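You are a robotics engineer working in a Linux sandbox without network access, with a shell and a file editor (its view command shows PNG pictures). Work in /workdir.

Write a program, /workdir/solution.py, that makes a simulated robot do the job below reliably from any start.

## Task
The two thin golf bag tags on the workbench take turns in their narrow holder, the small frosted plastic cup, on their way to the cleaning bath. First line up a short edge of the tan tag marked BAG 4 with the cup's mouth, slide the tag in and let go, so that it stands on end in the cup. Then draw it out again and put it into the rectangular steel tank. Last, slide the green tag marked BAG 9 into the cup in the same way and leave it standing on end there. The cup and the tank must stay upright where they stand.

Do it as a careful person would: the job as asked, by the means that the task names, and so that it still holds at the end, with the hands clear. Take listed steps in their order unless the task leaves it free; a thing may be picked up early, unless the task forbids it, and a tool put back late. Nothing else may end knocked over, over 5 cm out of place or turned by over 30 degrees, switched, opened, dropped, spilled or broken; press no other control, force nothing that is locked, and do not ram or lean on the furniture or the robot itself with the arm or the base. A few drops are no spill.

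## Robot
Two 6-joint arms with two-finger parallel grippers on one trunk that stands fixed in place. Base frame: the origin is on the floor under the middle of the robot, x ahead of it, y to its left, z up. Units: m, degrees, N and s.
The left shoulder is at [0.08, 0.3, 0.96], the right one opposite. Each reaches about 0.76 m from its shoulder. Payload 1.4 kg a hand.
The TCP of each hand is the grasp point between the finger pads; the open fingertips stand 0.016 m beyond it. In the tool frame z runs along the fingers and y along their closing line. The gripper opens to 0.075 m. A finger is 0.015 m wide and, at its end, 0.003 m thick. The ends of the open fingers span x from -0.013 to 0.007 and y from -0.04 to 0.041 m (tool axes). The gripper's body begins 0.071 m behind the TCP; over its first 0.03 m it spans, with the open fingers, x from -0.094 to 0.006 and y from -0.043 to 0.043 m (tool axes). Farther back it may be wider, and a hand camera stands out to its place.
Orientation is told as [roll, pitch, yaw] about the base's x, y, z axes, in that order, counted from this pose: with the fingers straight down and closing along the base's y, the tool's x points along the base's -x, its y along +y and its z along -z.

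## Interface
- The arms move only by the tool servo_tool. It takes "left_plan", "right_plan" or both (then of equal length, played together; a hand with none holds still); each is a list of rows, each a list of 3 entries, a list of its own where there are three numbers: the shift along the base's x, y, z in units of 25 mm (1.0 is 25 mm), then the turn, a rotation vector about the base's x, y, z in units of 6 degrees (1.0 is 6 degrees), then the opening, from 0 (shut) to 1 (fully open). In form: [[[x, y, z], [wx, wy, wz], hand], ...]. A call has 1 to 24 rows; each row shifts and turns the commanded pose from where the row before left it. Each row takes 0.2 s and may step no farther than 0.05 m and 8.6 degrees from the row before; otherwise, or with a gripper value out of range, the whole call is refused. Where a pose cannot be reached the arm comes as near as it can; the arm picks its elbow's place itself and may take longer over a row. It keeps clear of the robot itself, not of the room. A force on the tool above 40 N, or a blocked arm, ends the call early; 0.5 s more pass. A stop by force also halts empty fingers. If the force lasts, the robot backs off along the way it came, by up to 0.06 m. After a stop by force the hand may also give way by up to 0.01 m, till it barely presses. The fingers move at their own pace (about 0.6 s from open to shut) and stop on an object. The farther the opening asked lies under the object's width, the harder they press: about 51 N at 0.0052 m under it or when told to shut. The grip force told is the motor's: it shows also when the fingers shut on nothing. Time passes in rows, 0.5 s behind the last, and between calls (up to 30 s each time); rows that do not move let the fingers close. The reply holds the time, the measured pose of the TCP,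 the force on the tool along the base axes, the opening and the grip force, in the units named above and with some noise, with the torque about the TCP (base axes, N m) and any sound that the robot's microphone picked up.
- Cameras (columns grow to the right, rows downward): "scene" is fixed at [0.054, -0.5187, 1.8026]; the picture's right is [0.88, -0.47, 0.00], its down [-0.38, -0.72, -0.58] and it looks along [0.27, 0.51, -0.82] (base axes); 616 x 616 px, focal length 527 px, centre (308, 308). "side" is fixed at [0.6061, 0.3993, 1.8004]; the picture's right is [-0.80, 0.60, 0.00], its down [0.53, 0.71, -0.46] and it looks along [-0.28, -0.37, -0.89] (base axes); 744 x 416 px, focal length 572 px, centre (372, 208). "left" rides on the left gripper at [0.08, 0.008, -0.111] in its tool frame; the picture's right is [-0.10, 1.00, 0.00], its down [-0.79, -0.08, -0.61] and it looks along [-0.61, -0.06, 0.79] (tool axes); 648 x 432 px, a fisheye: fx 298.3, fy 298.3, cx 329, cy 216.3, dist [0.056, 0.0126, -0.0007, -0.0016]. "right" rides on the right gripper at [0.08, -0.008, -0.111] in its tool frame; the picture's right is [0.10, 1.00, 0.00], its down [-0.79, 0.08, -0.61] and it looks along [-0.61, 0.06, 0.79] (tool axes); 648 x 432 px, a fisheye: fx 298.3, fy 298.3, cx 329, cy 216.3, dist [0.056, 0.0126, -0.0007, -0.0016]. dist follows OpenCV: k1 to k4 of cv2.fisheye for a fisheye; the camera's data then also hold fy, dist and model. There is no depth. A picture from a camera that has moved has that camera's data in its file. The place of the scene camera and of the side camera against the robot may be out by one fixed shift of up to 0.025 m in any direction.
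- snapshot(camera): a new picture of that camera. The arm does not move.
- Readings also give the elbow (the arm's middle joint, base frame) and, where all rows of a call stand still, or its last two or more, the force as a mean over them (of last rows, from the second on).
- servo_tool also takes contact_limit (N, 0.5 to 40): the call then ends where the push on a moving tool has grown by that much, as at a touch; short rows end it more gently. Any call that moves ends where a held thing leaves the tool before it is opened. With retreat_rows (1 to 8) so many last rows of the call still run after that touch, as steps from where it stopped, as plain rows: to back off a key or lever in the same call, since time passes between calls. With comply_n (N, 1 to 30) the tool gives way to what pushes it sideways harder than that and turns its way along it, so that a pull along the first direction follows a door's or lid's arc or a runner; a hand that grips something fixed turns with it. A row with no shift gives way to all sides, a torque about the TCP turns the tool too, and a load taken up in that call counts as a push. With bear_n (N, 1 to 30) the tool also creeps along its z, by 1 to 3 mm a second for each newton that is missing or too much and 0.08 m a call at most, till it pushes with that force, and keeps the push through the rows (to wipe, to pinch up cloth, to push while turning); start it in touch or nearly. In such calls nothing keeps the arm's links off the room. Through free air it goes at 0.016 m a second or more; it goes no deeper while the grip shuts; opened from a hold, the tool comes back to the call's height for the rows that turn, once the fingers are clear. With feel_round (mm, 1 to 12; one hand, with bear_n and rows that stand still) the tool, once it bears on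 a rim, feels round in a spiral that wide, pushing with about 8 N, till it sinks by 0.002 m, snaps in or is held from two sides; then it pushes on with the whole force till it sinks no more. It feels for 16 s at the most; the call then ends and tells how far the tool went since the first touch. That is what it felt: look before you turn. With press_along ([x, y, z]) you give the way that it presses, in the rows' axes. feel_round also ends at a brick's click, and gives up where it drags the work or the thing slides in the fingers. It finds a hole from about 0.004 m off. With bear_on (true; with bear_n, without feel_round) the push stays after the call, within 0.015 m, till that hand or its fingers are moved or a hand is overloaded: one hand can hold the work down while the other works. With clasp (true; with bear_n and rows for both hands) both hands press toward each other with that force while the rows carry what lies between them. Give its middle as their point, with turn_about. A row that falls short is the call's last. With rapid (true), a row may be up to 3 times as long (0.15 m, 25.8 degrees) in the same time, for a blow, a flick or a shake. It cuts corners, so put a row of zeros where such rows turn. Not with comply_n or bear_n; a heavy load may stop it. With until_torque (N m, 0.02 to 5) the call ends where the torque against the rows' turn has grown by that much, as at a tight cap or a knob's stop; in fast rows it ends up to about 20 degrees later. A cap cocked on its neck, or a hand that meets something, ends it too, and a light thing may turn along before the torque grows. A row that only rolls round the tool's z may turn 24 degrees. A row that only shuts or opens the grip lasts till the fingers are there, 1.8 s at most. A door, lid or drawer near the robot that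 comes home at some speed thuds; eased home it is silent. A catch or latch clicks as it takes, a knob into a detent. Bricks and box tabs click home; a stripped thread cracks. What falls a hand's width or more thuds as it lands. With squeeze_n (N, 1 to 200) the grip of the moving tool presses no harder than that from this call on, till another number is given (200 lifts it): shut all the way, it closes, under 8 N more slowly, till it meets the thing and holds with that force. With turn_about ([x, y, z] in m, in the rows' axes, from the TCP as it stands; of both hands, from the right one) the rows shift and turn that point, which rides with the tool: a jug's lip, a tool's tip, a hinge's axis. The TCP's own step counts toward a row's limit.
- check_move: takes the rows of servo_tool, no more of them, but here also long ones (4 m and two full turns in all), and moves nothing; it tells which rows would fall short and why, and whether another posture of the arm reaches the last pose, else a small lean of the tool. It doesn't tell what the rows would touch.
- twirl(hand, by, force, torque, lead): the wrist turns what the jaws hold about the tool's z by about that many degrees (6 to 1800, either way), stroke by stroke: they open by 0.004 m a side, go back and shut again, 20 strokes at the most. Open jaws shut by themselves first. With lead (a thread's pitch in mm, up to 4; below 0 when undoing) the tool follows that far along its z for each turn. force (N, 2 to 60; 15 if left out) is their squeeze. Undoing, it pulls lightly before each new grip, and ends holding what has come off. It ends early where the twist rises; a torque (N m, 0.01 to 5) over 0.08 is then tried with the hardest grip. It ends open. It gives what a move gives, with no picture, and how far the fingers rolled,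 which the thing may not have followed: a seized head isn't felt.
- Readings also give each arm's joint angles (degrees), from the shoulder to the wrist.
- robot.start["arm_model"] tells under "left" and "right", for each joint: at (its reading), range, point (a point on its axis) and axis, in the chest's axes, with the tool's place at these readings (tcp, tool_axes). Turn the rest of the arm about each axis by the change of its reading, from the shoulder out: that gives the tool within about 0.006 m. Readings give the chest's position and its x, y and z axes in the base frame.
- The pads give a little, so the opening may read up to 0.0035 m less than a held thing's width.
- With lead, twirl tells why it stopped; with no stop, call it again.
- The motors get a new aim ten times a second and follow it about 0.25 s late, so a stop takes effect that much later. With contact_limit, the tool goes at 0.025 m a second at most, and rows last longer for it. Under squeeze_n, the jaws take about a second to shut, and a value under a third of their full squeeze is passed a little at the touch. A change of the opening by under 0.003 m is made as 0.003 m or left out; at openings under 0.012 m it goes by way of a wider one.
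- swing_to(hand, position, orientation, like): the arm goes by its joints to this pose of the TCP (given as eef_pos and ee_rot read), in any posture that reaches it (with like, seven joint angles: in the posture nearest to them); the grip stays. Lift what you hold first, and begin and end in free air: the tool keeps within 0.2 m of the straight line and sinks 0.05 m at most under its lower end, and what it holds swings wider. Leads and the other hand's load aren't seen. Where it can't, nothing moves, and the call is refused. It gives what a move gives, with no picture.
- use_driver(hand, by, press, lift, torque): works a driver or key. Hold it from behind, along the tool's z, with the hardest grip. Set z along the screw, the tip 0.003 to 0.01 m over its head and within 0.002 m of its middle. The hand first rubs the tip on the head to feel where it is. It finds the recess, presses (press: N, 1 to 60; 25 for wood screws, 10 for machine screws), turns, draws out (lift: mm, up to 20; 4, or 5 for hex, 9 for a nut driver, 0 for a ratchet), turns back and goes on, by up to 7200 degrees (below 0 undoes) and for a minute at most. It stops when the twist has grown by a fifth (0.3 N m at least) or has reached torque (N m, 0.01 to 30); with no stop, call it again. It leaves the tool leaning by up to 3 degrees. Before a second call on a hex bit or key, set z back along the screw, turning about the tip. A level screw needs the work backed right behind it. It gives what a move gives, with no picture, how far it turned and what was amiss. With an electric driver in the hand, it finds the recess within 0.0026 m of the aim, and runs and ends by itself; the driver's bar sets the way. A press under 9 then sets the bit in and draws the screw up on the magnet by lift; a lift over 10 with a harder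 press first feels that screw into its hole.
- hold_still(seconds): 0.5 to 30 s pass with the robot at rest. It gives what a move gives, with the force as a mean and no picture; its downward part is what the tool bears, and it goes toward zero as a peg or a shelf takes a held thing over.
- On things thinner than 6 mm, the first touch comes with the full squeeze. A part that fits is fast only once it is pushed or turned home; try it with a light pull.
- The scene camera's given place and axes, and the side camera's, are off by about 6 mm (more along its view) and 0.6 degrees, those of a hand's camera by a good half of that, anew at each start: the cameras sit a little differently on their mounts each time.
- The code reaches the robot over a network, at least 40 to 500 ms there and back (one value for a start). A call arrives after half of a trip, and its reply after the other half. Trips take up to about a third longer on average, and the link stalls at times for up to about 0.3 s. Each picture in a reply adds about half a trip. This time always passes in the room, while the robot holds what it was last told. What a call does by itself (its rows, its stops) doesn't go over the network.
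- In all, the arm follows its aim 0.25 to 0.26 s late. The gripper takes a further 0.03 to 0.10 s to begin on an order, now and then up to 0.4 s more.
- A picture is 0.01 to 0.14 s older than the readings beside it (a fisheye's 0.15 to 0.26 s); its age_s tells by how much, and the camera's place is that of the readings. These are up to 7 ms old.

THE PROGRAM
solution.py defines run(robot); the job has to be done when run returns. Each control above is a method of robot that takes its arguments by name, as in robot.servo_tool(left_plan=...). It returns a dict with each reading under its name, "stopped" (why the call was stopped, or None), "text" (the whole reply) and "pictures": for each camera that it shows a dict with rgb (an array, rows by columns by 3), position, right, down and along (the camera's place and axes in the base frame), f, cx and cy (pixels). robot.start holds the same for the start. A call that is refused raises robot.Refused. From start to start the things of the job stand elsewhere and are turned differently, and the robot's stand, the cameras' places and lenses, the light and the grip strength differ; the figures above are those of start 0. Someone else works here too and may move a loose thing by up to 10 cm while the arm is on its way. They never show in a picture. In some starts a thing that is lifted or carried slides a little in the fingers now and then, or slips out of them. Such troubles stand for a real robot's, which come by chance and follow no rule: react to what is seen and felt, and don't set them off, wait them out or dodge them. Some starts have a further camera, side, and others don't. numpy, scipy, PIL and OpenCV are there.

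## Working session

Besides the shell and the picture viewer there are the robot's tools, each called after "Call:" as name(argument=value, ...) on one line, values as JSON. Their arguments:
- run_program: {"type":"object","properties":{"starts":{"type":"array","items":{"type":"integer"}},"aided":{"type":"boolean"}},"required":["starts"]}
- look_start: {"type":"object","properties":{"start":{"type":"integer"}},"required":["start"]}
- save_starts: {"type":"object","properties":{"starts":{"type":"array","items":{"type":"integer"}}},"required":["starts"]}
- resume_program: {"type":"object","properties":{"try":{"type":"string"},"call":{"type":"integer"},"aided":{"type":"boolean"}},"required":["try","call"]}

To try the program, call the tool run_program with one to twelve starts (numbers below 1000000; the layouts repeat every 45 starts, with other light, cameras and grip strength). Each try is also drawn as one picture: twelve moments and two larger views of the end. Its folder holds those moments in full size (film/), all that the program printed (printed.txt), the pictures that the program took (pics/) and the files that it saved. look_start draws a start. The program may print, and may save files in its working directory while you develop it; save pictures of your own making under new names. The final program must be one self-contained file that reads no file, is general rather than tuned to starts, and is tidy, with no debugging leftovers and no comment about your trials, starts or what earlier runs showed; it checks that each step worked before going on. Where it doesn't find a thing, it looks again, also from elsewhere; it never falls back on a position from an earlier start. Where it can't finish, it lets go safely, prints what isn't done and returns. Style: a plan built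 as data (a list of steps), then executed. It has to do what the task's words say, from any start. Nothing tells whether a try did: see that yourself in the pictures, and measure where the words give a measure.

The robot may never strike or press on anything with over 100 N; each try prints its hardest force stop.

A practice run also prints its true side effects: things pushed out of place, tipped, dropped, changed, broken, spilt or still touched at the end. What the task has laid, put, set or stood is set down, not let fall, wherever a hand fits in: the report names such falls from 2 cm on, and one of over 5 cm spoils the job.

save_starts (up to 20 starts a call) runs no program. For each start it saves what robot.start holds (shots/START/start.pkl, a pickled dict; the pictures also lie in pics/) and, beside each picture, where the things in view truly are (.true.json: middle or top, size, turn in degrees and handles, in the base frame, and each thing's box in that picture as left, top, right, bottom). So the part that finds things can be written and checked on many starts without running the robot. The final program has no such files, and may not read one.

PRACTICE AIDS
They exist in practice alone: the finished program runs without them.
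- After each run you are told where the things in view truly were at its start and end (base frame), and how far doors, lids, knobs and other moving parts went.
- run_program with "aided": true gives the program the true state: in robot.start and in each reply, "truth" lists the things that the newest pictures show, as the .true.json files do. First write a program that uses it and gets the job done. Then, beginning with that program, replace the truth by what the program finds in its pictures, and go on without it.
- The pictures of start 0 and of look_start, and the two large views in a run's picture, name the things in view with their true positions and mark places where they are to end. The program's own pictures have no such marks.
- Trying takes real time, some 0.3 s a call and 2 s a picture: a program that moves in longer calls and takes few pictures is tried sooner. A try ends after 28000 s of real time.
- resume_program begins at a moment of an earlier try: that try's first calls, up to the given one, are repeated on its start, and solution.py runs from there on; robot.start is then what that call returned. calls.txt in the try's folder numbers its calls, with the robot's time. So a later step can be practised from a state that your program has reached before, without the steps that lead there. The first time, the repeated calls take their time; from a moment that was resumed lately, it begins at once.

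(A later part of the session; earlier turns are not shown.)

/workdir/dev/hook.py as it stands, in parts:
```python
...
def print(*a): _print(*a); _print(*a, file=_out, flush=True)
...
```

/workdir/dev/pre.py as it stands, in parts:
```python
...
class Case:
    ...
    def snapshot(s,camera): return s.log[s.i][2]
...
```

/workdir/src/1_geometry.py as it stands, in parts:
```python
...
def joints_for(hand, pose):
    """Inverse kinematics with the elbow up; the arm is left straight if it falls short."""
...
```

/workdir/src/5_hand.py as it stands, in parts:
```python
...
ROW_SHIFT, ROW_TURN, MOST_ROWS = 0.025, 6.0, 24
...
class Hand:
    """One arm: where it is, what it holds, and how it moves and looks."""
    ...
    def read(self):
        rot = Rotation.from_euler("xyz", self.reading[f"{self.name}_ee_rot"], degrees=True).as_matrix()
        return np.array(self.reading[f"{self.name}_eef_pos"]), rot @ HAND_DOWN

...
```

```bash
cd /workdir; cat dev/pics.py; cat dev/pre.py | head -80; ls runs/016_start103; grep -n "trouble\|stock" runs/016_start{103,108,112,125,133}/trace.txt
```

```text
"""pics.py ncols width run:call ... -> dev/v.png"""
import pickle,sys,glob,cv2,numpy as np
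n,w=int(sys.argv[1]),int(sys.argv[2]);ims=[];logs={}
for a in sys.argv[3:]:
    run,calls=a.split(':');d=glob.glob(f'/workdir/runs/{run}')[0]
    L=logs.setdefault(d,None) or pickle.load(open(d+'/log.pkl','rb'));logs[d]=L
    for c in calls.split(','):
        cam=None
        if c[-1].isalpha(): c,cam=c.rstrip('abcdefghijklmnopqrstuvwxyz'),c.lstrip('0123456789')
        P=L[int(c)][2]['pictures'];im=P[cam or next(iter(P))]['rgb']
        im=cv2.resize(np.ascontiguousarray(im),(w,int(w*im.shape[0]/im.shape[1])),interpolation=cv2.INTER_CUBIC)
        cv2.putText(im,f'{run}:{c}',(3,14),0,.5,(255,255,0),1);ims.append(im)
H=max(i.shape[0] for i in ims);ims=[np.pad(i,((0,H-i.shape[0]),(0,0),(0,0))) for i in ims]
while len(ims)%n: ims.append(ims[0]*0)
cv2.imwrite('/workdir/dev/v.png',np.vstack([np.hstack(ims[i:i+n]) for i in range(0,len(ims),n)])[:,:,::-1])
import pickle,time,json,glob,sys,os
for f in sorted(glob.glob('/workdir/src/*.py')): exec(compile(open(f).read(),f,'exec'))
np.set_printoptions(precision=3,suppress=True,linewidth=200)
def truth_of(s):
    st=pickle.load(open(f'/workdir/shots/{s}/start.pkl','rb'));T={'other':{}}
    for f in sorted(glob.glob(f'/workdir/shots/{s}/pics/*.true.json')):
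        th=json.load(open(f))['things']
        for t in th:
            if t['name']=='bag tag' and 'scene' in f:
                l,tp,r,b=t['box'];im=st['pictures']['scene']['rgb'][max(tp,0):b,max(l,0):r].astype(int)
                g=((im[...,1]>im[...,0]+15)).mean()
                T['green' if g>.05 else 'tan']=(np.array(t['centre']),t['yaw'])
            elif t['name']=='dosing cup': T["cup"]=(np.array(t["top"])-FLOOR*Z,0)
            elif t['name']=='ultrasonic pot': T['tank']=(np.array(t['top']),t['yaw'])
            elif 'centre' in t and t['name'] not in('bag tag','clear dosing cup','lift-out tank of the ultrasonic bath'): T['other'][t['name']+str(t['centre'][1])]=t
    return st,T
def save_tiles(ims,n,out='/workdir/dev/v.png'):
    ims=[np.clip(i,0,255).astype(np.uint8) for i in ims];ims=[np.dstack([i]*3) if i.ndim==2 else i for i in ims]
    H=max(i.shape[0] for i in ims);W=max(i.shape[1] for i in ims);ims=[np.pad(i,((0,H-i.shape[0]),(0,W-i.shape[1]),(0,0))) for i in ims]
    while len(ims)%n: ims.append(ims[0]*0)
    cv2.imwrite(out,np.vstack([np.hstack(ims[i:i+n]) for i in range(0,len(ims),n)])[:,:,::-1])
def crop(img,c,r,k):
    M=np.array([[1/k,0,c[0]-r+.5/k-.5],[0,1/k,c[1]-r+.5/k-.5]])
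    return cv2.warpAffine(np.ascontiguousarray(img),M,(int(2*r*k),int(2*r*k)),flags=cv2.INTER_CUBIC|cv2.WARP_INVERSE_MAP)
def overlay(view,items,k=2,gamma=1):
    im=cv2.resize((255*(view.picture['rgb']/255.)**gamma).astype(np.uint8),None,fx=k,fy=k,interpolation=cv2.INTER_CUBIC)
    for pts,col in items:
        for u in view.project(np.asarray(pts).reshape(-1,3)):
            if abs(u).max()<5000: cv2.circle(im,tuple(((u+.5)*k-.5).round().astype(int)),1,col,-1)
    return im
class Replay:
    """Serves a logged run to the classes, for looking at its pictures."""
    def __init__(s,run):
        s.log=pickle.load(open(run+'/log.pkl','rb'));s.start=s.log[0][2]
    def hand_view(s,i):
        cam=s.log[i][1]['camera'];h=Hand(s,None,cam)
        h.reading=[r for n,k,r in s.log[:i] if cam+'_eef_pos' in r][-1]
        s.snapshot=lambda camera:s.log[i][2]
        return h,h.look()
def cup_view(run,i):
    rp=Replay(run);h,v=rp.hand_view(i)
    ray=v.pose[1]@unit(np.array([0,-.38,1]));c=v.pose[0]+ray*(BENCH+.05-v.pose[0][2])/ray[2];c[2]=BENCH
    c=np.clip(c,h.pose[0]-.15,h.pose[0]+.15);c[2]=BENCH
    f=find(v,'cup',(c,(.14,.14)),(.015,4))
    return h,v,f and h.level(f[0],v)
class Case:
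    """A look of a run, with the program's state at that time."""
    _cache={}
    def __init__(s,run,i):
        if run not in s._cache:
            s._cache.clear();s._cache[run]=[pickle.load(open(f'/workdir/runs/{run}/{f}.pkl','rb')) for f in('log','states')]
        s.log,S=s._cache[run];st=S[i];s.__dict__.update(st);s.name=f'{run}:{i}'
        h=s.h=Hand.__new__(Hand);h.__dict__.update(name=st['hand'],reading=st['reading'],offsets=st['offsets'],sightings=[],mount=st['mount'],mount_match=1,tag=st['tag'],grip=st['grip'],robot=s,room=None)
        s.truth=s.log[i][2].get('truth');s.i=i
    def snapshot(s,camera): return s.log[s.i][2]
    def view(s):
        try: return s.h.look()
        except Trouble:
            t=Hand.track;Hand.track=lambda *a:None;v=s.h.look();Hand.track=t;return v
def cases(pattern,pred):
    for d in sorted(glob.glob('/workdir/runs/'+pattern)):
        if os.path.exists(d+'/states.pkl'):
            for i,st in pickle.load(open(d+'/states.pkl','rb')).items():
                if pred(st): yield Case(os.path.basename(d),i)
def case_list(specs): return [Case(a.split(':')[0],int(i)) for a in specs for i in a.split(':')[1].split(',')]
calls.txt
film
film.png
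log.pkl
pics
printed.txt
solution.py
states.pkl
trace.txt
runs/016_start103/trace.txt:172:  trouble: the right arm stopped: stopped in row 6 (right hand): the held thing left the tool; the commanded pose is now the measured one
runs/016_start103/trace.txt:175:  stock green bench at call 133
runs/016_start108/trace.txt:16:  trouble: the tan tag is not seen under the hand
runs/016_start108/trace.txt:18:  stock tan bench at call 14
runs/016_start108/trace.txt:78:  trouble: the tan tag catches in the cup
runs/016_start108/trace.txt:79:  stock tan edges at call 54
runs/016_start112/trace.txt:53:  trouble: the tan tag catches on the cup
runs/016_start112/trace.txt:54:  stock tan edges at call 33
runs/016_start125/trace.txt:117:  trouble: the fingers catch on the cup's mouth
runs/016_start125/trace.txt:124:  stock tan cup at call 85
runs/016_start133/trace.txt:156:  trouble: the green tag is not seen under the hand
runs/016_start133/trace.txt:158:  stock green bench at call 114
```

```bash
cd /workdir; sed -n 140,215p runs/016_start103/trace.txt | cut -c1-170
```

```text
[105]   grip [-0.5 -0.2 14.5] [ 0.  40.4 -0.2] w 0.0486
[105]   choose set the green tag down 2 []
[106]   travel r [ 464.  -175.9  937.6] az -45 tilt 20 slack 21 miss [0.8 0.6 2.3]
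[107]    fit_label 1.00
[107]   grip [-0.7 -0.2 14.7] [ 0.1 40.4 -0.1] w 0.0486
[108]   move r [ 463.7 -175.8  905.6] miss [-3.  -1.  -3.2] [-0.3  0.7 -0.2] F [0.5, -1.2, 1.0]
[109]   move r [ 463.7 -175.8  894.6] miss [-2.2 -1.   0.8] [-0.2  0.5  0. ] F [2.6, 1.0, 3.9]
[110]   opening 0.0626 0.0627
[111]   choose pinch the green tag 0 ['right', 0.064]
[111]   choose look from close by 3 []
[112]   travel r [ 413.  -187.9 1028.1] az 16 tilt 20 slack 18 miss [ 2.3 -0.2 -1.6]
[114]   survey {'green': (460, -183), 'cup': (524, -57), 'tank': (478, 73)}
[115]   find green 1.0
[115]   learn green [ 462.3 -184.4  886.2] yaw 136 lean [2.1 0.3] off [ 0.1 -0.1  0.4 -1.6  1.1 -1.9]
[115]   choose pinch the green tag 0 ['right', 0.064]
[116]   travel r [ 432.2 -155.   950.9] az 136 tilt -20 slack 15 miss [ 2.  -1.   3.4]
[117]    fit_label 1.00
[117]   learn green [ 466.9 -182.2  882.8] yaw 135 lean [0.2 1.1] off [ 0.1 -0.2  0.6 -1.7  1.1 -2. ]
[119]   move r [ 437.  -152.5  915.5] miss [-1.5 -1.6 -2.2] [-0.2  0.5 -0.1] F [-4.1, -3.4, -0.9]
[120]    fit_label 1.00
[120]   learn green [ 467.  -181.8  882.3] yaw 135 lean [0.1 0.9] off [ 0.1 -0.2  0.5 -1.8  1.  -2. ]
[123]   move r [ 437.3 -151.9  904. ] miss [0.1 1.8 1.7] [ 0.1 -0.1  0.1] F [-0.7, -0.8, 1.4]
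[124]    fit_label 1.00
[124]   learn green [ 466.8 -181.7  882.4] yaw 135 lean [-0.1  1.1] off [ 0.1 -0.2  0.5 -1.8  1.  -2.1]
[125]   move r [ 437.  -151.9  894.7] miss [-0.4 -1.2  1. ] [-0.1  0.2 -0.2] F [-0.8, 0.5, 2.9]
[126]   opening 0 0.0486
[128]    fit_label 1.00
[128]   grip [36.2 -0.1 27.7] [-1.6 -0.9 -0.5] w 0.0486
stand the green tag in the cup
[128]   choose reach the cup 0 [25.0, 25.0]
[128]   choose look from close by 51 []
[129]   ! stopped in row 6 (right hand): the held thing left the tool; the commanded pose is now the measured one []
  trouble: the right arm stopped: stopped in row 6 (right hand): the held thing left the tool; the commanded pose is now the measured one
[130]   opening 0.012 0.012
[133]   survey {'green': (431, -135)}
  stock green bench at call 133
pick up the green tag
[133]   choose pinch the green tag 10 ['right', 0.064]
[133]   choose look from close by 3 []
[135]   travel r [ 378.  -150.6 1028.1] az 24 tilt 20 slack 19 miss [ 1.8  0.2 -1.8]
[137]   survey {'green': (431, -135), 'cup': (526, -59), 'tank': (480, 72)}
[138]   find green 1.0
[138]   learn green [ 433.7 -136.5  883.6] yaw 113 lean [ 0.1 -2.7] off [ 0.  -0.2  0.6 -1.8  1.  -2.1]
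[138]   choose pinch the green tag 11 ['right', 0.064]
[139]   travel r [ 450.5 -175.2  948.3] az -67 tilt -20 slack 4 miss [-1.1 -0.9  1.9]
[140]    fit_label 1.00
[140]   learn green [ 434.2 -134.4  883.5] yaw -66 lean [-2.4 -2. ] off [ 0.  -0.1  0.5 -1.8  1.  -2.1]
[142]   move r [ 451.4 -172.8  916.2] miss [3.1 0.2 4.1] [ 0.  -0.8 -0.1] F [-4.7, -1.0, -0.3]
[143]    fit_label 1.00
[143]   learn green [ 434.1 -133.1  883.4] yaw -66 lean [-1.7 -1.4] off [ 0.  -0.   0.4 -1.8  1.1 -2.1]
[145]   move r [ 451.5 -171.4  905.2] miss [ 0.6 -0.4 -0.7] [-0.1  0.2 -0.3] F [2.9, 0.2, -0.5]
[146]    fit_label 1.00
[146]   learn green [ 435.  -134.5  882. ] yaw -66 lean [ 0.  -0.5] off [ 0.  -0.   0.4 -1.7  1.1 -2.1]
[147]   move r [ 452.3 -172.9  894.3] miss [1.1 0.2 1.5] [ 0.3 -0.3 -0.1] F [4.3, -0.2, 3.7]
[148]   opening 0 0.0486
[150]    fit_label 1.00
[150]   grip [35.7  0.  27.5] [-1.  -1.7 -0.1] w 0.0486
stand the green tag in the cup
[150]   choose reach the cup 0 [25.0, 25.0]
[150]   choose look from close by 51 []
[151]   travel r [ 333.7  -58.  1072.1] az 67 tilt 20 slack 4 miss [ 1.  -0.5 -3.9]
[153]   survey {'cup': (528, -59), 'tank': (482, 71)}
[154]    fit_label 1.00
[154]   grip [36.  -0.  26.9] [-1.2 -2.5 -0.1] w 0.0486
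[154]   find cup 0.77
[154]   learn cup [522.4 -59.1 880.9] yaw -2 lean [-0.   1.1] off [ 0.  -0.1  0.5 -1.8  1.1 -2. ]
[154]   choose reach the cup 0 [30.0, 30.0]
[154]   choose look at the cup's mouth 37 []
[155]   travel r [ 425.6  -33.6 1074.4] az 29 tilt 67 slack 63 miss [-2.   1.4 -3.9]
[157]   move r [ 425.6  -33.6 1074.4] miss [-0.3  1.6  0. ] [ 0.3 -0.2  0.3] F [-0.8, -1.1, 0.2]
[158]    fit_label 1.00
[158]   grip [35.6  0.  27.7] [-1.2  0.5 -0.3] w 0.0486
[158]    fit_cup 0.81
[158]   learn cup [529.1 -57.  878.2] yaw -2 lean [ 0.1 -0.2] off [ 0.  -0.1  0.6 -1.9  1.1 -1.9]
[158]   choose reach the cup 0 [25.0, 25.0]
[158]   choose look at the cup's mouth 14 []
```

```bash
cd /workdir; sed -n 44,115p runs/016_start108/trace.txt | cut -c1-170
```

```text
[32]   survey {'green': (517, -209), 'cup': (540, -42), 'tank': (402, 255)}
[33]    fit_label 1.00
[33]   grip [35.4 -0.4 28.6] [ 0.7 -0.7 -0.4] w 0.0486
[33]   find cup 0.73
[33]   learn cup [535.4 -36.1 880.6] yaw 1 lean [0.2 1.2] off [ 0.1  0.1  0.7  0.9  1.6 -0.7]
[33]   choose reach the cup 23 [-80.0, -95.0]
[33]   choose look at the cup's mouth 39 []
[34]   travel l [ 453.3   24.8 1073.8] az -79 tilt 69 slack 33 miss [ 2.   0.2 -7. ]
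[35]   move l [ 453.3   24.8 1073.8] miss [ 0.3  0.2 -1.2] [0.3 0.3 0.2] F [3.8, -1.9, 1.3]
[36]    fit_label 1.00
[36]   grip [35.4 -0.4 28.7] [ 0.7 -0.7 -0.4] w 0.0486
[36]    fit_cup 0.81
[36]   learn cup [537.  -35.8 879.8] yaw 1 lean [-0.3  0.5] off [ 0.1  0.   0.8  0.8  1.6 -0.8]
[36]   choose reach the cup 23 [-80.0, -95.0]
[36]   choose look at the cup's mouth 12 []
[37]   travel l [ 522.7  -13.6 1073. ] az -80 tilt 69 slack 24 miss [-1.7  1.3  3.8]
[39]   move l [ 522.7  -13.6 1061. ] miss [ 0.6 -0.4 -1.6] [-0.1  0.  -0. ] F [4.6, -1.1, 1.2]
[40]    fit_label 1.00
[40]   grip [35.4 -0.4 28.7] [ 0.8 -0.9 -0.4] w 0.0486
[40]    fit_cup 0.86
[40]   learn cup [538.1 -44.1 879.1] yaw 1 lean [ 1.1 -1.7] off [ 0.1  0.1  0.6  0.9  1.5 -0.5]
[42]   move l [ 523.8  -22.1 1060.3] miss [-0.8  0.3 -0.2] [0.2 0.3 0.1] F [-1.9, 0.4, -1.0]
[43]    fit_label 1.00
[43]   grip [35.4 -0.4 28.6] [ 0.6 -1.  -0.4] w 0.0486
[43]    fit_cup 0.78
[43]   learn cup [537.1 -40.6 880.2] yaw 1 lean [0.4 0.1] off [ 0.1  0.1  0.7  0.9  1.5 -0.5]
[44]   move l [ 534.4  -26.8 1061.6] miss [-0.1 -0.5  0.1] [-0.1 -0.3 -0.4] F [-9.4, 2.4, -4.1]
[45]    fit_label 1.00
[45]   grip [35.4 -0.4 28.6] [ 0.9 -1.2 -0.3] w 0.0486
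[47]   move l [ 534.4  -27.  1047.6] miss [ 0.6  0.6 -0.7] [0.1 0.2 0.1] F [-0.8, 0.5, -2.5]
[49]   move l [ 534.4  -27.  1015.6] miss [ 0.1  0.2 -0.2] [0.  0.1 0. ] F [0.2, 0.7, 0.0]
[50]   move l [536.2 -26.8 994.3] miss [ 0.1 -0.8  0.2] [0.1 0.2 0.4] F [-7.3, 2.1, -1.7]
[51]   move l [538.  -26.8 994.3] miss [ 0.6 -1.2  1.2] [ 0.3 -0.1 -0. ] F [-8.9, 1.7, -2.1]
[53]   move l [538.  -26.8 984.3] miss [ 0.9 -1.3  5.3] [-0.  -0.8 -0.1] F [4.3, -1.5, 0.0]
  trouble: the tan tag catches in the cup
  stock tan edges at call 54
pick up the tan tag
[55]    fit_label 1.00
[55]   grip [35.4 -0.4 28.6] [ 0.6 -1.  -0.4] w 0.0486
stand the tan tag in the cup
[55]   choose reach the cup 16 [10.0, 10.0]
[55]   choose look from close by 71 []
[56]   travel l [ 400.5   96.  1058.4] az 14 tilt 30 slack 14 miss [ 2.6 -1.  -3.3]
[58]   survey {'green': (512, -203), 'cup': (534, -35), 'tank': (399, 261)}
[59]    fit_label 1.00
[59]   grip [35.6 -0.3 28.4] [ 0.4 -1.2 -0.5] w 0.0489
[59]   find cup 0.68
[59]   learn cup [534.6 -38.6 881.9] yaw 0 lean [0.4 0.7] off [ 0.1  0.1  0.7  0.8  1.5 -0.3]
[59]   choose reach the cup 22 [10.0, 10.0]
[59]   choose look at the cup's mouth 32 []
[60]   travel l [ 481.3   12.7 1075.3] az 10 tilt 69 slack 37 miss [0.1 1.4 4.8]
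[62]   move l [ 481.3   12.7 1075.3] miss [ 0.   1.1 -0.4] [-0.3 -0.   0.1] F [4.9, -5.8, 0.7]
[63]    fit_label 1.00
[63]   grip [35.5 -0.3 28.6] [ 0.8 -0.5 -0.3] w 0.0486
[63]    fit_cup 1.00
[63]   learn cup [534.3 -40.7 881.1] yaw 0 lean [-0.8  0.7] off [ 0.1 -0.   0.9  0.7  1.5 -0.6]
[63]   choose reach the cup 20 [-85.0, -85.0]
[63]   choose look at the cup's mouth 10 []
[64]   travel l [ 522.   -17.3 1074.4] az -84 tilt 69 slack 17 miss [-1.6  0.2  5. ]
[66]   move l [ 522.   -17.3 1062.4] miss [ 0.4 -0.5  2.4] [-0.1 -0.4 -0.1] F [0.9, -0.4, 0.1]
[67]    fit_label 1.00
[67]   grip [35.6 -0.3 28.6] [ 0.4 -0.6 -0.4] w 0.0486
[67]    fit_cup 0.82
[67]   learn cup [536.8 -38.2 879.7] yaw 0 lean [ 0.5 -0.2] off [ 0.1 -0.1  1.   0.7  1.5 -0.5]
[68]   move l [ 524.6  -14.9 1061.1] miss [-0.2 -0.9 -0.5] [-0.1  0.1 -0.1] F [-3.9, 1.5, -1.4]
[69]    fit_label 1.00
[69]   grip [35.6 -0.3 28.6] [ 0.7 -0.7 -0.3] w 0.0486
[69]    fit_cup 0.82
[69]   learn cup [536.7 -37.4 880. ] yaw 0 lean [0.6 0. ] off [ 0.1 -0.1  1.   0.7  1.5 -0.5]
[70]   move l [ 535.2  -23.3 1061.4] miss [ 1.   0.7 -0.8] [ 0.1 -0.1  0.2] F [-7.4, 3.0, -3.1]
[71]    fit_label 1.00
[71]   grip [35.6 -0.3 28.6] [ 0.6 -0.6 -0.3] w 0.0486
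```

```bash
cd /workdir; grep -n "survey\|learn cup\|^[a-z]" runs/016_start103/trace.txt | cut -c1-130; cat runs/016_start103/printed.txt | tail -5; ls runs/016_start103/film
```

```text
1:[0]   survey {'tan': (390, -128), 'green': (491, -209), 'cup': (545, -81), 'tank': (481, 52)}
2:pick up the tan tag
7:[5]   survey {'tan': (390, -128), 'green': (491, -209), 'cup': (545, -81), 'tank': (481, 52)}
24:stand the tan tag in the cup
28:[20]   survey {'green': (484, -193), 'cup': (538, -65), 'tank': (475, 68)}
32:[21]   learn cup [535.2 -63.9 877.9] yaw -1 lean [-0.2  2.2] off [-0.   0.   0.1 -0.9  1.6 -2.4]
40:[25]   learn cup [542.2 -61.7 880. ] yaw -1 lean [0.3 1.4] off [-0.  -0.1  0.3 -0.9  1.6 -1.5]
48:[29]   learn cup [543.9 -60.5 879.9] yaw -1 lean [-0.2 -0.2] off [-0.  -0.1  0.3 -0.9  1.6 -1.6]
61:[46]   survey {'green': (481, -192), 'cup': (519, -62), 'tank': (472, 70)}
63:[47]   learn cup [526.4 -60.8 879.6] yaw 0 lean [0.4 1. ] off [-0.  -0.1  0.3 -1.1  1.6 -1.7]
65:draw the tan tag out of the cup
69:[50]   survey {'green': (488, -189), 'cup': (526, -60), 'tank': (479, 71)}
71:[51]   learn cup [520.7 -59.3 879.9] yaw -2 lean [0.4 1.6] off [-0.  -0.2  0.4 -1.   1.5 -1.6]
76:[53]   learn cup [527.2 -60.8 879.2] yaw -2 lean [0.  1.3] off [ 0.  -0.3  0.4 -1.2  1.4 -1.7]
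80:[57]   learn cup [527.9 -60.7 879.4] yaw -2 lean [0.1 1.1] off [ 0.  -0.3  0.5 -1.3  1.3 -1.8]
84:[61]   learn cup [527.5 -59.  879.2] yaw -2 lean [0.2 1.2] off [ 0.  -0.3  0.5 -1.3  1.3 -1.8]
93:put the tan tag into the tank
97:[72]   survey {'green': (483, -188), 'cup': (518, -58), 'tank': (473, 72)}
116:[87]   survey {'green': (489, -187), 'cup': (525, -57), 'tank': (479, 74)}
120:pick up the green tag
124:[91]   survey {'green': (493, -188), 'cup': (528, -57), 'tank': (483, 73)}
151:[114]   survey {'green': (460, -183), 'cup': (524, -57), 'tank': (478, 73)}
168:stand the green tag in the cup
174:[133]   survey {'green': (431, -135)}
176:pick up the green tag
180:[137]   survey {'green': (431, -135), 'cup': (526, -59), 'tank': (480, 72)}
197:stand the green tag in the cup
201:[153]   survey {'cup': (528, -59), 'tank': (482, 71)}
205:[154]   learn cup [522.4 -59.1 880.9] yaw -2 lean [-0.   1.1] off [ 0.  -0.1  0.5 -1.8  1.1 -2. ]
213:[158]   learn cup [529.1 -57.  878.2] yaw -2 lean [ 0.1 -0.2] off [ 0.  -0.1  0.6 -1.9  1.1 -1.9]
221:[162]   learn cup [522.6 -61.7 882.7] yaw -2 lean [ 0.6 -2.1] off [ 0.  -0.2  0.6 -1.8  1.1 -1.9]
226:[165]   learn cup [523.5 -61.1 881. ] yaw -2 lean [-1.4 -0.2] off [ 0.  -0.2  0.7 -1.8  1.1 -2. ]
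236:[179]   survey {'cup': (522, -59), 'tank': (476, 71)}
238:[180]   learn cup [524.4 -62.  881.1] yaw 2 lean [-0.   0.5] off [ 0.  -0.2  0.7 -1.9  1.1 -1.9]
242:calls 181 cpu 79
  stock green bench at call 133
pick up the green tag
stand the green tag in the cup
Done.
calls 181 cpu 79
00_0s.png
01_27s.png
02_53s.png
03_71s.png
04_89s.png
05_105s.png
06_131s.png
07_149s.png
08_184s.png
09_207s.png
10_247s.png
11_273s.png
```

View /workdir/runs/016_start103/film.png

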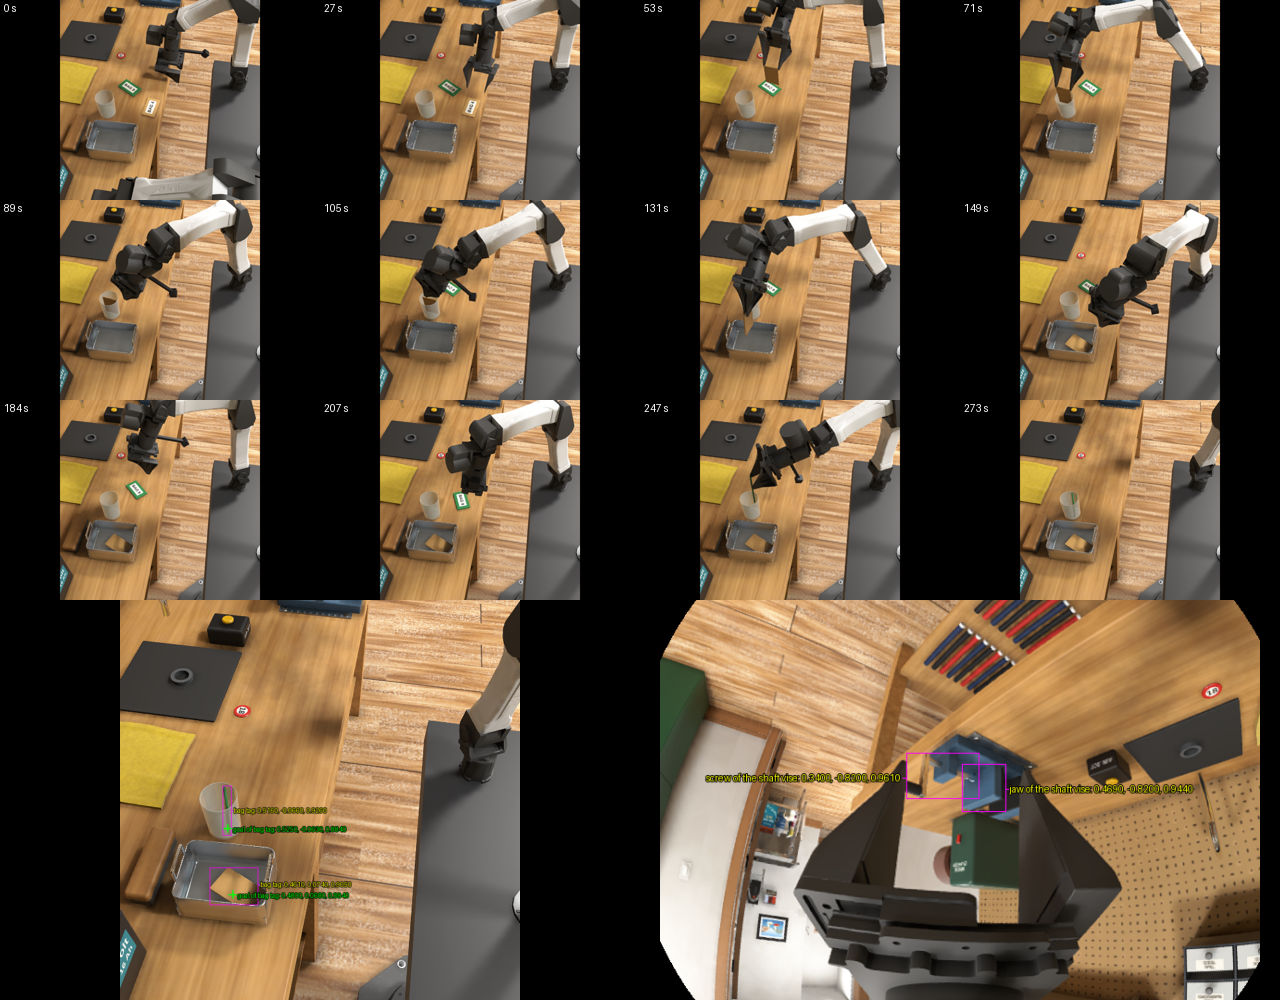

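```bash
cd /workdir; sed -n 41,64p runs/016_start103/trace.txt | cut -c1-170; echo; sed -n 25,75p runs/016_start112/trace.txt | cut -c1-170
```

```text
[25]   choose reach the cup 8 [85.0, 85.0]
[25]   choose look at the cup's mouth 13 []
[26]   travel r [ 529.8  -86.1 1071.4] az 85 tilt 71 slack 19 miss [-2.1 -1.8  3.5]
[28]   move r [ 529.8  -86.1 1059.4] miss [ 0.1 -0.5 -1.4] [ 0.2  0.4 -0.1] F [2.8, -0.4, 0.8]
[29]    fit_label 1.00
[29]   grip [34.2  0.6 28.1] [-0.   0.8  1.2] w 0.0486
[29]    fit_cup 0.88
[29]   learn cup [543.9 -60.5 879.9] yaw -1 lean [-0.2 -0.2] off [-0.  -0.1  0.3 -0.9  1.6 -1.6]
[32]   move r [ 542.5  -75.8 1059.4] miss [-2.7  0.9 -3.7] [0.4 0.5 0.5] F [5.5, -0.3, 1.0]
[33]    fit_label 1.00
[33]   grip [34.2  0.6 28.1] [-0.8  1.   0.8] w 0.0486
[35]   move r [ 542.3  -75.9 1059.4] miss [ 0.8 -0.3 -0.3] [ 0.1  0.1 -0.3] F [6.8, -0.4, 1.0]
[36]    fit_label 1.00
[36]   grip [34.3  0.6 28.1] [0.1 0.1 1.2] w 0.0486
[37]   move r [ 542.5  -75.2 1045.7] miss [ 0.3 -0.5  1.1] [-0.3 -0.4 -0.1] F [-3.1, -0.2, -1.2]
[39]   move r [ 542.5  -75.2 1013.7] miss [-0.9 -0.5 -0.6] [-0.2  0.2  0. ] F [7.1, -0.9, 1.3]
[41]   move r [542.5 -75.2 983.6] miss [-0.6  0.1 -2.7] [-0.   0.3  0.2] F [-6.3, 0.7, -0.5]
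[42]   opening 0.064 0.0636
[43]   choose look from close by 11 []
[44]   travel r [ 506.1 -127.1 1026.6] az 66 tilt 40 slack 21 miss [ 1.8 -0.9 -5.8]
[46]   survey {'green': (481, -192), 'cup': (519, -62), 'tank': (472, 70)}
[47]   find cup 0.72
[47]   learn cup [526.4 -60.8 879.6] yaw 0 lean [0.4 1. ] off [-0.  -0.1  0.3 -1.1  1.6 -1.7]
[47]   in cup tan (0.3, 'top', array([ 0. ,  0. , 87.9]), 'facing', 88)

[16]   choose reach the cup 1 [55.0, 55.0]
[16]   choose look from close by 42 []
[17]   travel r [ 294.7    9.  1072.4] az 65 tilt 20 slack 5 miss [ 0.1 -0.2  0.5]
[19]   survey {'green': (448, -198), 'cup': (490, 0), 'tank': (427, 354)}
[20]    fit_label 1.00
[20]   grip [36.7  1.  28.6] [-1.6 -0.9  1.1] w 0.0488
[20]   find cup 0.76
[20]   learn cup [484.6  -5.4 883.4] yaw -2 lean [-0.1  1.1] off [-0.   0.3  0.1 -0.3 -0.3 -1.5]
[20]   choose reach the cup 1 [50.0, 50.0]
[20]   choose look at the cup's mouth 39 []
[21]   travel r [ 376.9  -24.2 1077.8] az 49 tilt 69 slack 56 miss [-1.7  0.2 -3.6]
[23]   move r [ 376.9  -24.2 1077.8] miss [-1.4 -0.  -2.4] [-0.4  0.3 -0.1] F [0.6, 1.1, -1.6]
[24]    fit_label 1.00
[24]   grip [36.6  1.1 28.7] [-1.8 -0.5  1. ] w 0.0488
[24]    fit_cup 0.88
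[24]   learn cup [494.3  -2.9 880.2] yaw -2 lean [0.3 0.8] off [-0.   0.2  0.3 -0.5 -0.4 -0.9]
[24]   choose reach the cup 1 [55.0, 55.0]
[24]   choose look at the cup's mouth 17 []
[25]   travel r [ 488.3  -28.1 1074.5] az 54 tilt 70 slack 62 miss [-2.9 -0.1 -1.8]
[26]   move r [ 488.3  -28.1 1062.5] miss [0.1 0.6 0.7] [ 0.2 -0.1  0.3] F [-0.5, 0.7, 1.9]
[27]    fit_label 1.00
[27]   grip [36.7  0.9 28.8] [-1.8 -0.6  0.7] w 0.0488
[27]    fit_cup 0.82
[27]   learn cup [493.8  -5.5 879.7] yaw -2 lean [-0.  -0.4] off [-0.   0.1  0.3 -0.5 -0.4 -1. ]
[29]   move r [ 485.3  -16.8 1062.2] miss [0.4 0.  1.2] [ 0.  -0.1  0. ] F [-3.0, -2.1, -2.9]
[30]    fit_label 1.00
[30]   grip [36.8  0.9 28.7] [-1.7 -1.4  0.8] w 0.0488
[32]   move r [ 485.8  -16.1 1048.4] miss [2.6 0.6 6.5] [ 0.6 -1.4  0.1] F [-3.2, -2.6, 0.4]
  trouble: the tan tag catches on the cup
  stock tan edges at call 33
pick up the tan tag
[34]    fit_label 1.00
[34]   grip [36.8  0.9 28.7] [-1.2 -1.2  0.9] w 0.0488
stand the tan tag in the cup
[34]   choose reach the cup 1 [55.0, 55.0]
[34]   choose look from close by 43 []
[35]   travel r [ 299.9  -28.3 1072.1] az 74 tilt 20 slack 6 miss [-0.9 -1.7  0.3]
[37]   survey {'green': (442, -204), 'cup': (484, -5), 'tank': (422, 349)}
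[38]    fit_label 1.00
[38]   grip [36.8  0.8 28.6] [-1.5 -1.2  0.8] w 0.0488
[38]   find cup 0.72
[38]   learn cup [486.9  -4.9 883.9] yaw 0 lean [-0.4  0.3] off [-0.   0.1  0.5 -0.6 -0.5 -1.2]
[38]   choose reach the cup 1 [50.0, 50.0]
[38]   choose look at the cup's mouth 38 []
[39]   travel r [ 379.4  -23.5 1078.6] az 49 tilt 69 slack 57 miss [ 0.2  0.4 -3.7]
[41]   move r [ 379.4  -23.5 1078.6] miss [-0.4 -0.9 -2.3] [-0.3  0.4 -0.2] F [-2.2, -0.6, -0.1]
[42]    fit_label 1.00
[42]   grip [36.8  0.9 28.7] [-1.7 -0.8  0.6] w 0.0488
[42]    fit_cup 0.88
[42]   learn cup [495.5  -2.6 878.9] yaw 0 lean [0.5 0.2] off [-0.   0.1  0.5 -0.7 -0.5 -1. ]
[42]   choose reach the cup 1 [55.0, 55.0]
```

```bash
cd /workdir; sed -n 92,150p runs/016_start125/trace.txt | cut -c1-170
```

```text
[64]   learn cup [ 467.2 -115.4  883.3] yaw -1 lean [0.1 0.4] off [-0.   0.2  0.3  0.7  1.2  0.9]
[64]   in cup tan (0.29, 'top', array([ 0. ,  0. , 87.8]), 'facing', 92)
draw the tan tag out of the cup
[64]   choose reach into the cup 54 ['right', 30.0, 0.0, 0.0]
[64]   choose look from close by 2 []
[65]   travel r [ 405.6 -113.9 1045.2] az 4 tilt 30 slack 26 miss [ 1.  -0.9 -4.9]
[67]   survey {'green': (506, -240), 'cup': (467, -115), 'tank': (475, 18)}
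[68]   find cup 0.79
[68]   learn cup [ 465.7 -106.   881.6] yaw 1 lean [0.8 0.1] off [-0.   0.1  0.4  0.8  1.2  1.1]
[68]   in cup tan (0.35, 'top', array([-0.1, -1.5, 88. ]), 'facing', 88)
[68]   choose reach into the cup 56 ['right', 40.0, 0.0, 0.0]
[69]   travel r [ 459.8 -106.9 1023.1] az 0 tilt 40 slack 43 miss [-1.1  1.3  6.8]
[70]    fit_cup 0.91
[70]   learn cup [ 467.2 -107.   880.8] yaw 2 lean [0.7 0.3] off [-0.   0.2  0.4  0.8  1.2  1.2]
[70]   in cup tan (0.52, 'top', array([-2.1, -1.4, 88. ]), 'facing', 88)
[72]   move r [ 461.3 -107.8  999.3] miss [-0.3  0.2  0.2] [-0.1  0.2  0.4] F [4.2, 2.1, 0.8]
[73]    fit_cup 0.86
[73]   learn cup [ 467.9 -105.7  880.3] yaw -0 lean [0.7 0.3] off [-0.   0.2  0.4  0.8  1.2  1.3]
[73]   in cup tan (0.41, 'top', array([ 1.9, -1.6, 88. ]), 'facing', 88)
[74]   move r [ 462.  -106.7  992.8] miss [0.6 0.2 0.9] [-0.  -0.2  0.1] F [0.0, -0.2, 1.6]
[75]    fit_cup 0.91
[75]   learn cup [ 467.5 -105.4  879.5] yaw -2 lean [0.6 0.3] off [-0.   0.2  0.4  0.8  1.2  1.4]
[75]   in cup tan (0.41, 'top', array([ 1.9, -1.6, 88. ]), 'facing', 88)
[78]   move r [ 461.6 -106.3  992. ] miss [0.1 0.8 1.1] [0.2 0.1 0.2] F [0.1, 0.2, 1.7]
[80]   move r [ 461.6 -106.3  975. ] miss [3.8 2.4 7.1] [ 0.4 -1.   0. ] F [1.6, 0.5, -0.2]
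  trouble: the fingers catch on the cup's mouth
[81]   choose look from close by 12 []
[82]   travel r [ 406.8  -94.5 1041.5] az -4 tilt 30 slack 23 miss [ 1.2 -1.2  2.1]
[84]   survey {'green': (505, -231), 'cup': (465, -106), 'tank': (474, 27)}
[85]   find cup 0.78
[85]   learn cup [ 465.4 -105.5  881. ] yaw 1 lean [0.6 0.3] off [-0.   0.2  0.4  0.8  1.2  1.4]
[85]   in cup tan (0.38, 'top', array([ 1.9, -1.6, 88. ]), 'facing', 88)
  stock tan cup at call 85
draw the tan tag out of the cup
[85]   choose reach into the cup 56 ['right', 40.0, 0.0, 0.0]
[85]   choose look from close by 2 []
[86]   travel r [ 385.3  -93.2 1030.5] az -4 tilt 40 slack 38 miss [ 1.2 -0.1 -1.1]
[88]   survey {'green': (504, -230), 'cup': (465, -105), 'tank': (473, 27)}
[89]   find cup 0.76
[89]   learn cup [ 460.7 -105.1  882.7] yaw -2 lean [0.7 0.6] off [-0.   0.2  0.4  0.8  1.2  1.5]
[89]   in cup tan (0.35, 'top', array([-0.1, -1.5, 88. ]), 'facing', 88)
[89]   choose reach into the cup 56 ['right', 40.0, 0.0, 0.0]
[90]   travel r [ 454.8 -106.  1024.2] az 0 tilt 40 slack 43 miss [-2.3 -0.   0.2]
[91]    fit_cup 0.92
[91]   learn cup [ 467.2 -108.1  880.2] yaw -2 lean [0.4 0.4] off [-0.   0.1  0.5  0.8  1.1  1.5]
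[91]   in cup tan (0.48, 'top', array([-0.1, -1.5, 88. ]), 'facing', 88)
[93]   move r [ 461.4 -109.   998.7] miss [0.4 0.7 0.2] [ 0.2 -0.1 -0.2] F [0.0, 0.3, -0.3]
[94]    fit_cup 0.91
[94]   learn cup [ 467.2 -107.9  880.2] yaw -3 lean [0.4 0.4] off [-0.   0.1  0.5  0.8  1.1  1.6]
[94]   in cup tan (0.43, 'top', array([ 1.9, -1.6, 88. ]), 'facing', 88)
[95]   move r [ 461.3 -108.8  992.7] miss [ 0.3  1.  -0.8] [ 0.1 -0.   0.3] F [2.1, 1.9, 0.6]
[96]    fit_cup 0.89
[96]   learn cup [ 467.6 -107.7  879.7] yaw -2 lean [0.2 0.2] off [-0.   0.1  0.5  0.8  1.1  1.6]
[96]   in cup tan (0.4, 'top', array([ 1.9, -1.6, 88. ]), 'facing', 88)
[97]   move r [ 461.7 -108.7  992.2] miss [-0.5 -0.1 -0.4] [0.1 0.2 0.1] F [-3.3, -0.6, -1.8]
[99]   move r [ 461.7 -108.7  975.2] miss [-0.2 -0.2 -0.6] [-0.1  0.2 -0.2] F [-1.3, 0.4, -3.0]
[100]   opening 0.016 0.0158
[101]   move r [ 465.3 -107.7  966.2] miss [-0.4 -0.2 -0.8] [-0.   0.2  0.3] F [-0.3, 1.1, 1.6]
[102]   opening 0 0.004
```

```bash
cd /workdir; cat > dev/t60.py <<'E'
exec(open('/workdir/dev/pre.py').read())
np.set_printoptions(precision=2,suppress=True,linewidth=200)
for a in sys.argv[1:]:
    run,hand,lo,hi=a.split(':');L=pickle.load(open(f'/workdir/runs/{run}/log.pkl','rb'))
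    h=Hand.__new__(Hand);h.name=hand;h.reading=L[0][2];aim=h.read();print(a)
    for i,(n,k,r) in enumerate(L):
        if n=='servo_tool' and hand+'_plan' in k:
            for row in k[hand+'_plan']:
                aim=aim[0]+np.array(row[0])*ROW_SHIFT,Rotation.from_rotvec(np.array(row[1])*6,degrees=True).as_matrix()@aim[1]
            h.reading=r
            if r['stopped']: aim=h.read()
            if int(lo)<=i<=int(hi):
                ja=joints_for(hand,aim)
                print(i,len(k[hand+'_plan']),'aim',np.round(aim[0]*1000,1),'got',np.round(h.read()[0]*1000,1),'J',h.joints,'trail',ja-h.joints,'F',r[hand+'_contact_force'])
        elif n=='swing_to' and k['hand']==hand: aim=h.read();h.reading=r
E
python3 dev/t60.py 016_start108:left:46:54 016_start112:right:28:33 016_start125:right:76:81 016_start103:right:30:43
```

```text
016_start108:left:46:54
46 2 aim [ 532.4  -31.3 1063.2] got [ 534.6  -30.6 1052.3] J [-23.13  35.79  64.21  23.32 -51.74 -28.2 ] trail [-0.16 -1.11  0.02 -0.24  0.06  0.18] F [5.6, -1.3, 2.0]
47 2 aim [ 531.1  -31.4 1069.5] got [ 534.   -30.2 1056. ] J [-23.06  35.75  63.48  24.12 -52.   -28.34] trail [-0.14 -1.17 -0.2  -0.21 -0.36  0.06] F [-0.8, 0.5, -2.5]
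48 6 aim [ 532.   -32.  1033.3] got [ 534.8  -30.7 1028.9] J [-23.09  35.54  70.21  17.15 -51.95 -28.28] trail [-0.17 -0.9   1.03 -1.06 -0.28  0.08] F [4.0, -1.0, 0.3]
49 3 aim [ 532.5  -32.1 1023.2] got [ 533.9  -30.8 1024.5] J [-23.11  35.63  70.92  16.67 -52.09 -28.36] trail [-0.13 -0.17  0.8  -0.95 -0.22  0.13] F [0.2, 0.7, 0.0]
50 4 aim [ 536.9  -30.8 1000.8] got [ 536.   -31.4 1003.4] J [-22.11  41.93  63.56  24.8  -58.46 -36.86] trail [ 0.22  0.59 -0.34  0.15 -0.74 -0.62] F [-7.3, 2.1, -1.7]
51 3 aim [ 538.9  -30.5 1000.5] got [ 538.5  -31.6 1004.1] J [-21.33  52.36  42.57  46.54 -64.15 -50.02] trail [ 0.25 -0.11  1.32 -1.25 -0.69  0.18] F [-8.9, 1.7, -2.1]
52 2 aim [ 537.6  -30.3 1000.2] got [538.4 -31.9 988.2] J [-21.32  51.63  47.67  42.01 -64.33 -49.57] trail [ 0.21 -1.33  0.31 -0.15 -0.51 -0.07] F [7.4, -2.1, 0.9]
53 2 aim [ 537.6  -30.5 1007.1] got [538.9 -31.7 998.2] J [-21.3   51.45  45.86  43.58 -64.29 -50.23] trail [ 0.19 -1.33  1.07 -0.91 -0.63  0.39] F [4.3, -1.5, 0.0]
54 4 aim [ 537.6  -30.5 1052.1] got [ 538.5  -30.5 1055. ] J [-21.2   58.35  19.84  61.28 -64.32 -50.36] trail [ 0.08 -1.15  3.16 -1.77 -0.6   0.52] F [-6.3, 1.7, -0.8]
016_start112:right:28:33
28 3 aim [ 487.2  -15.1 1064.5] got [ 484.3  -18.3 1061.9] J [ 26.67   9.   101.59   2.43  24.85  12.41] trail [ 0.27  0.63 -1.05 -0.   -0.41 -0.41] F [-4.6, -2.8, -1.3]
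29 2 aim [ 486.1  -13.9 1068.8] got [ 485.   -16.5 1065.8] J [ 26.78   9.1  100.93   2.56  24.92  12.21] trail [ 0.17  0.29 -0.66 -0.09  0.05 -0.35] F [-3.0, -2.1, -2.9]
31 4 aim [ 486.9  -14.7 1046.7] got [ 487.6  -15.9 1057.5] J [ 26.8    9.6  102.68  -0.27  24.71  12.5 ] trail [ 0.24  0.97 -0.08  0.88 -0.21  0.35] F [1.1, 0.3, 3.4]
32 2 aim [ 486.4  -13.8 1047.2] got [ 487.8  -15.3 1057.3] J [ 26.8    9.77 102.44  -0.09  24.93  12.84] trail [ 0.22  1.02 -0.47  1.48 -0.02 -0.13] F [-3.2, -2.6, 0.4]
33 3 aim [ 486.4  -13.8 1082.2] got [ 485.7  -14.9 1081.1] J [26.94  9.83 95.45  8.79 24.99 12.88] trail [ 0.09  0.3  -0.67  0.46 -0.08 -0.17] F [-1.5, -2.5, -2.9]
016_start125:right:76:81
76 2 aim [ 464.9 -104.5  995.2] got [ 467.2 -105.4  999.6] J [ 30.55  14.25  90.52  37.76 -20.11 -25.5 ] trail [ 0.21  0.15  0.54 -0.06  0.02 -0.32] F [-1.8, -1.2, 0.1]
77 2 aim [ 465.2 -106.   995.1] got [ 467.3 -106.   999.9] J [ 30.54  14.19  90.56  37.77 -20.33 -25.71] trail [ 0.15  0.12  0.66 -0.13 -0.08 -0.2 ] F [-0.1, -0.6, 1.7]
78 2 aim [ 464.2 -105.   992.4] got [ 466.7 -105.   999.1] J [ 30.57  14.32  90.45  37.94 -20.01 -25.67] trail [ 0.13  0.2   0.91 -0.31  0.14  0.19] F [0.1, 0.2, 1.7]
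79 4 aim [ 464.9 -107.2  971.6] got [ 463.9 -107.5  976.6] J [ 30.54  14.54  94.91  34.17 -20.17 -25.66] trail [ 0.12  0.65  0.21 -0.5  -0.4   0.08] F [-1.0, -1.6, -0.7]
80 4 aim [ 471.3 -102.1  989.8] got [ 470.5 -103.4  988.2] J [ 30.65  14.48  93.27  33.86 -20.42 -25.61] trail [ 0.05 -0.13 -0.   -0.35  0.11  0.03] F [1.6, 0.5, -0.2]
81 3 aim [ 471.3 -102.1 1024.8] got [ 471.1 -104.7 1019.3] J [ 30.44  14.48  86.16  41.03 -20.31 -25.55] trail [ 0.26 -0.1  -0.88  0.43 -0.   -0.03] F [-1.1, -0.1, -4.3]
016_start103:right:30:43
30 3 aim [ 544.8  -75.8 1053. ] got [ 541.8  -77.4 1055.7] J [10.1  38.46 54.14 52.1  64.49 54.17] trail [ 0.26  0.78 -0.95  0.06 -0.7  -0.17] F [-10.3, 0.4, -4.0]
31 2 aim [ 550.   -80.4 1055.5] got [ 546.8  -79.4 1057.1] J [ 9.89 38.75 53.45 51.36 63.92 53.44] trail [-0.11  0.45 -0.42 -0.34 -0.3  -0.26] F [-7.3, -0.1, -2.9]
32 2 aim [ 540.7  -76.8 1057.8] got [ 541.8  -77.7 1052.2] J [ 9.99 38.52 54.95 51.42 64.87 53.91] trail [ 0.09 -0.3  -0.58  0.44  0.16  0.14] F [5.5, -0.3, 1.0]
34 2 aim [ 545.2  -79.3 1062.4] got [ 546.   -78.5 1055.8] J [10.   37.83 55.54 49.21 63.77 52.1 ] trail [-0.02 -1.29  0.99 -1.19 -0.35 -0.81] F [6.3, -0.6, 1.6]
35 2 aim [ 543.3  -78.6 1063.4] got [ 545.2  -79.1 1055.7] J [ 9.91 37.03 57.17 47.61 63.82 50.96] trail [ 0.06 -0.87  0.04 -0.04  0.17  0.04] F [6.8, -0.4, 1.0]
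37 5 aim [ 545.6  -75.9 1038.2] got [ 544.7  -78.7 1043.3] J [10.17 38.43 56.41 50.18 63.27 54.75] trail [ 0.3   0.83 -0.39  0.09 -0.03  0.32] F [-3.1, -0.2, -1.2]
38 4 aim [ 543.2  -77.5 1018.3] got [ 545.1  -79.4 1012. ] J [10.05 38.29 63.59 43.96 63.46 54.99] trail [ 0.12 -1.44  1.78 -2.23  0.57 -0.79] F [5.0, -0.1, 0.4]
39 2 aim [ 541.9  -76.1 1017.2] got [ 543.6  -78.7 1009.6] J [10.14 37.76 65.13 42.64 63.49 54.73] trail [ 0.18 -1.21  1.07 -1.64  0.55 -0.88] F [7.1, -0.9, 1.3]
40 7 aim [543.9 -77.  970. ] got [543.9 -78.7 978. ] J [10.05 37.85 72.6  34.14 63.78 53.62] trail [ 0.14  1.09 -0.17 -0.04  0.22  0.04] F [-3.2, 0.0, 1.2]
41 2 aim [545.8 -76.7 974. ] got [544.  -78.  977.5] J [10.16 38.46 71.36 35.81 63.76 54.76] trail [ 0.16  0.67 -0.46 -0.1  -0.25  0.11] F [-6.3, 0.7, -0.5]
42 3 aim [545.8 -76.7 974. ] got [544.3 -78.4 977.9] J [10.1  38.25 71.76 35.2  63.76 54.43] trail [ 0.22  0.88 -0.86  0.51 -0.24  0.44] F [-0.1, -0.7, 0.0]
43 6 aim [ 545.8  -76.7 1064. ] got [ 543.6  -78.6 1069.5] J [10.08 39.98 48.01 56.85 63.84 54.64] trail [ 0.24  1.52 -1.75  1.14 -0.32  0.23] F [-6.2, -0.5, -2.1]
```

```bash
cd /workdir; cat > solution.py <<'E'
import numpy as np
def run(robot):
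    def show(label):
        for cam in ("scene", "right"):
            r = robot.snapshot(camera=cam)
            print(label, cam, [(t["name"][:10], t.get("centre") or t.get("top")) for t in r.get("truth", []) if "cup" in t["name"] or "tag" in t["name"]])
    w = 0.0
    show("before")
    r = robot.servo_tool(right_plan=[[[0,0,0],[0,0,0],0.064/0.075]]*3)
    print(r["right_eef_pos"], r["right_gripper_width"])
    show("opened")
    r = robot.servo_tool(right_plan=[[[0,0,0.72],[0,0,0],0.064/0.075]]*5+[[[0,0,0],[0,0,0],0.064/0.075]])
    print(r["right_eef_pos"], r["right_gripper_width"])
    show("risen")
E
sed -n 38,46p runs/016_start103/calls.txt | cut -c1-150
```

```text
38 71.5 s servo_tool
39 72.5 s servo_tool
40 74.4 s servo_tool
41 75.4 s servo_tool
42 77.2 s servo_tool
43 79.0 s servo_tool
44 80.9 s servo_tool
45 81.0 s snapshot
46 81.1 s snapshot
```

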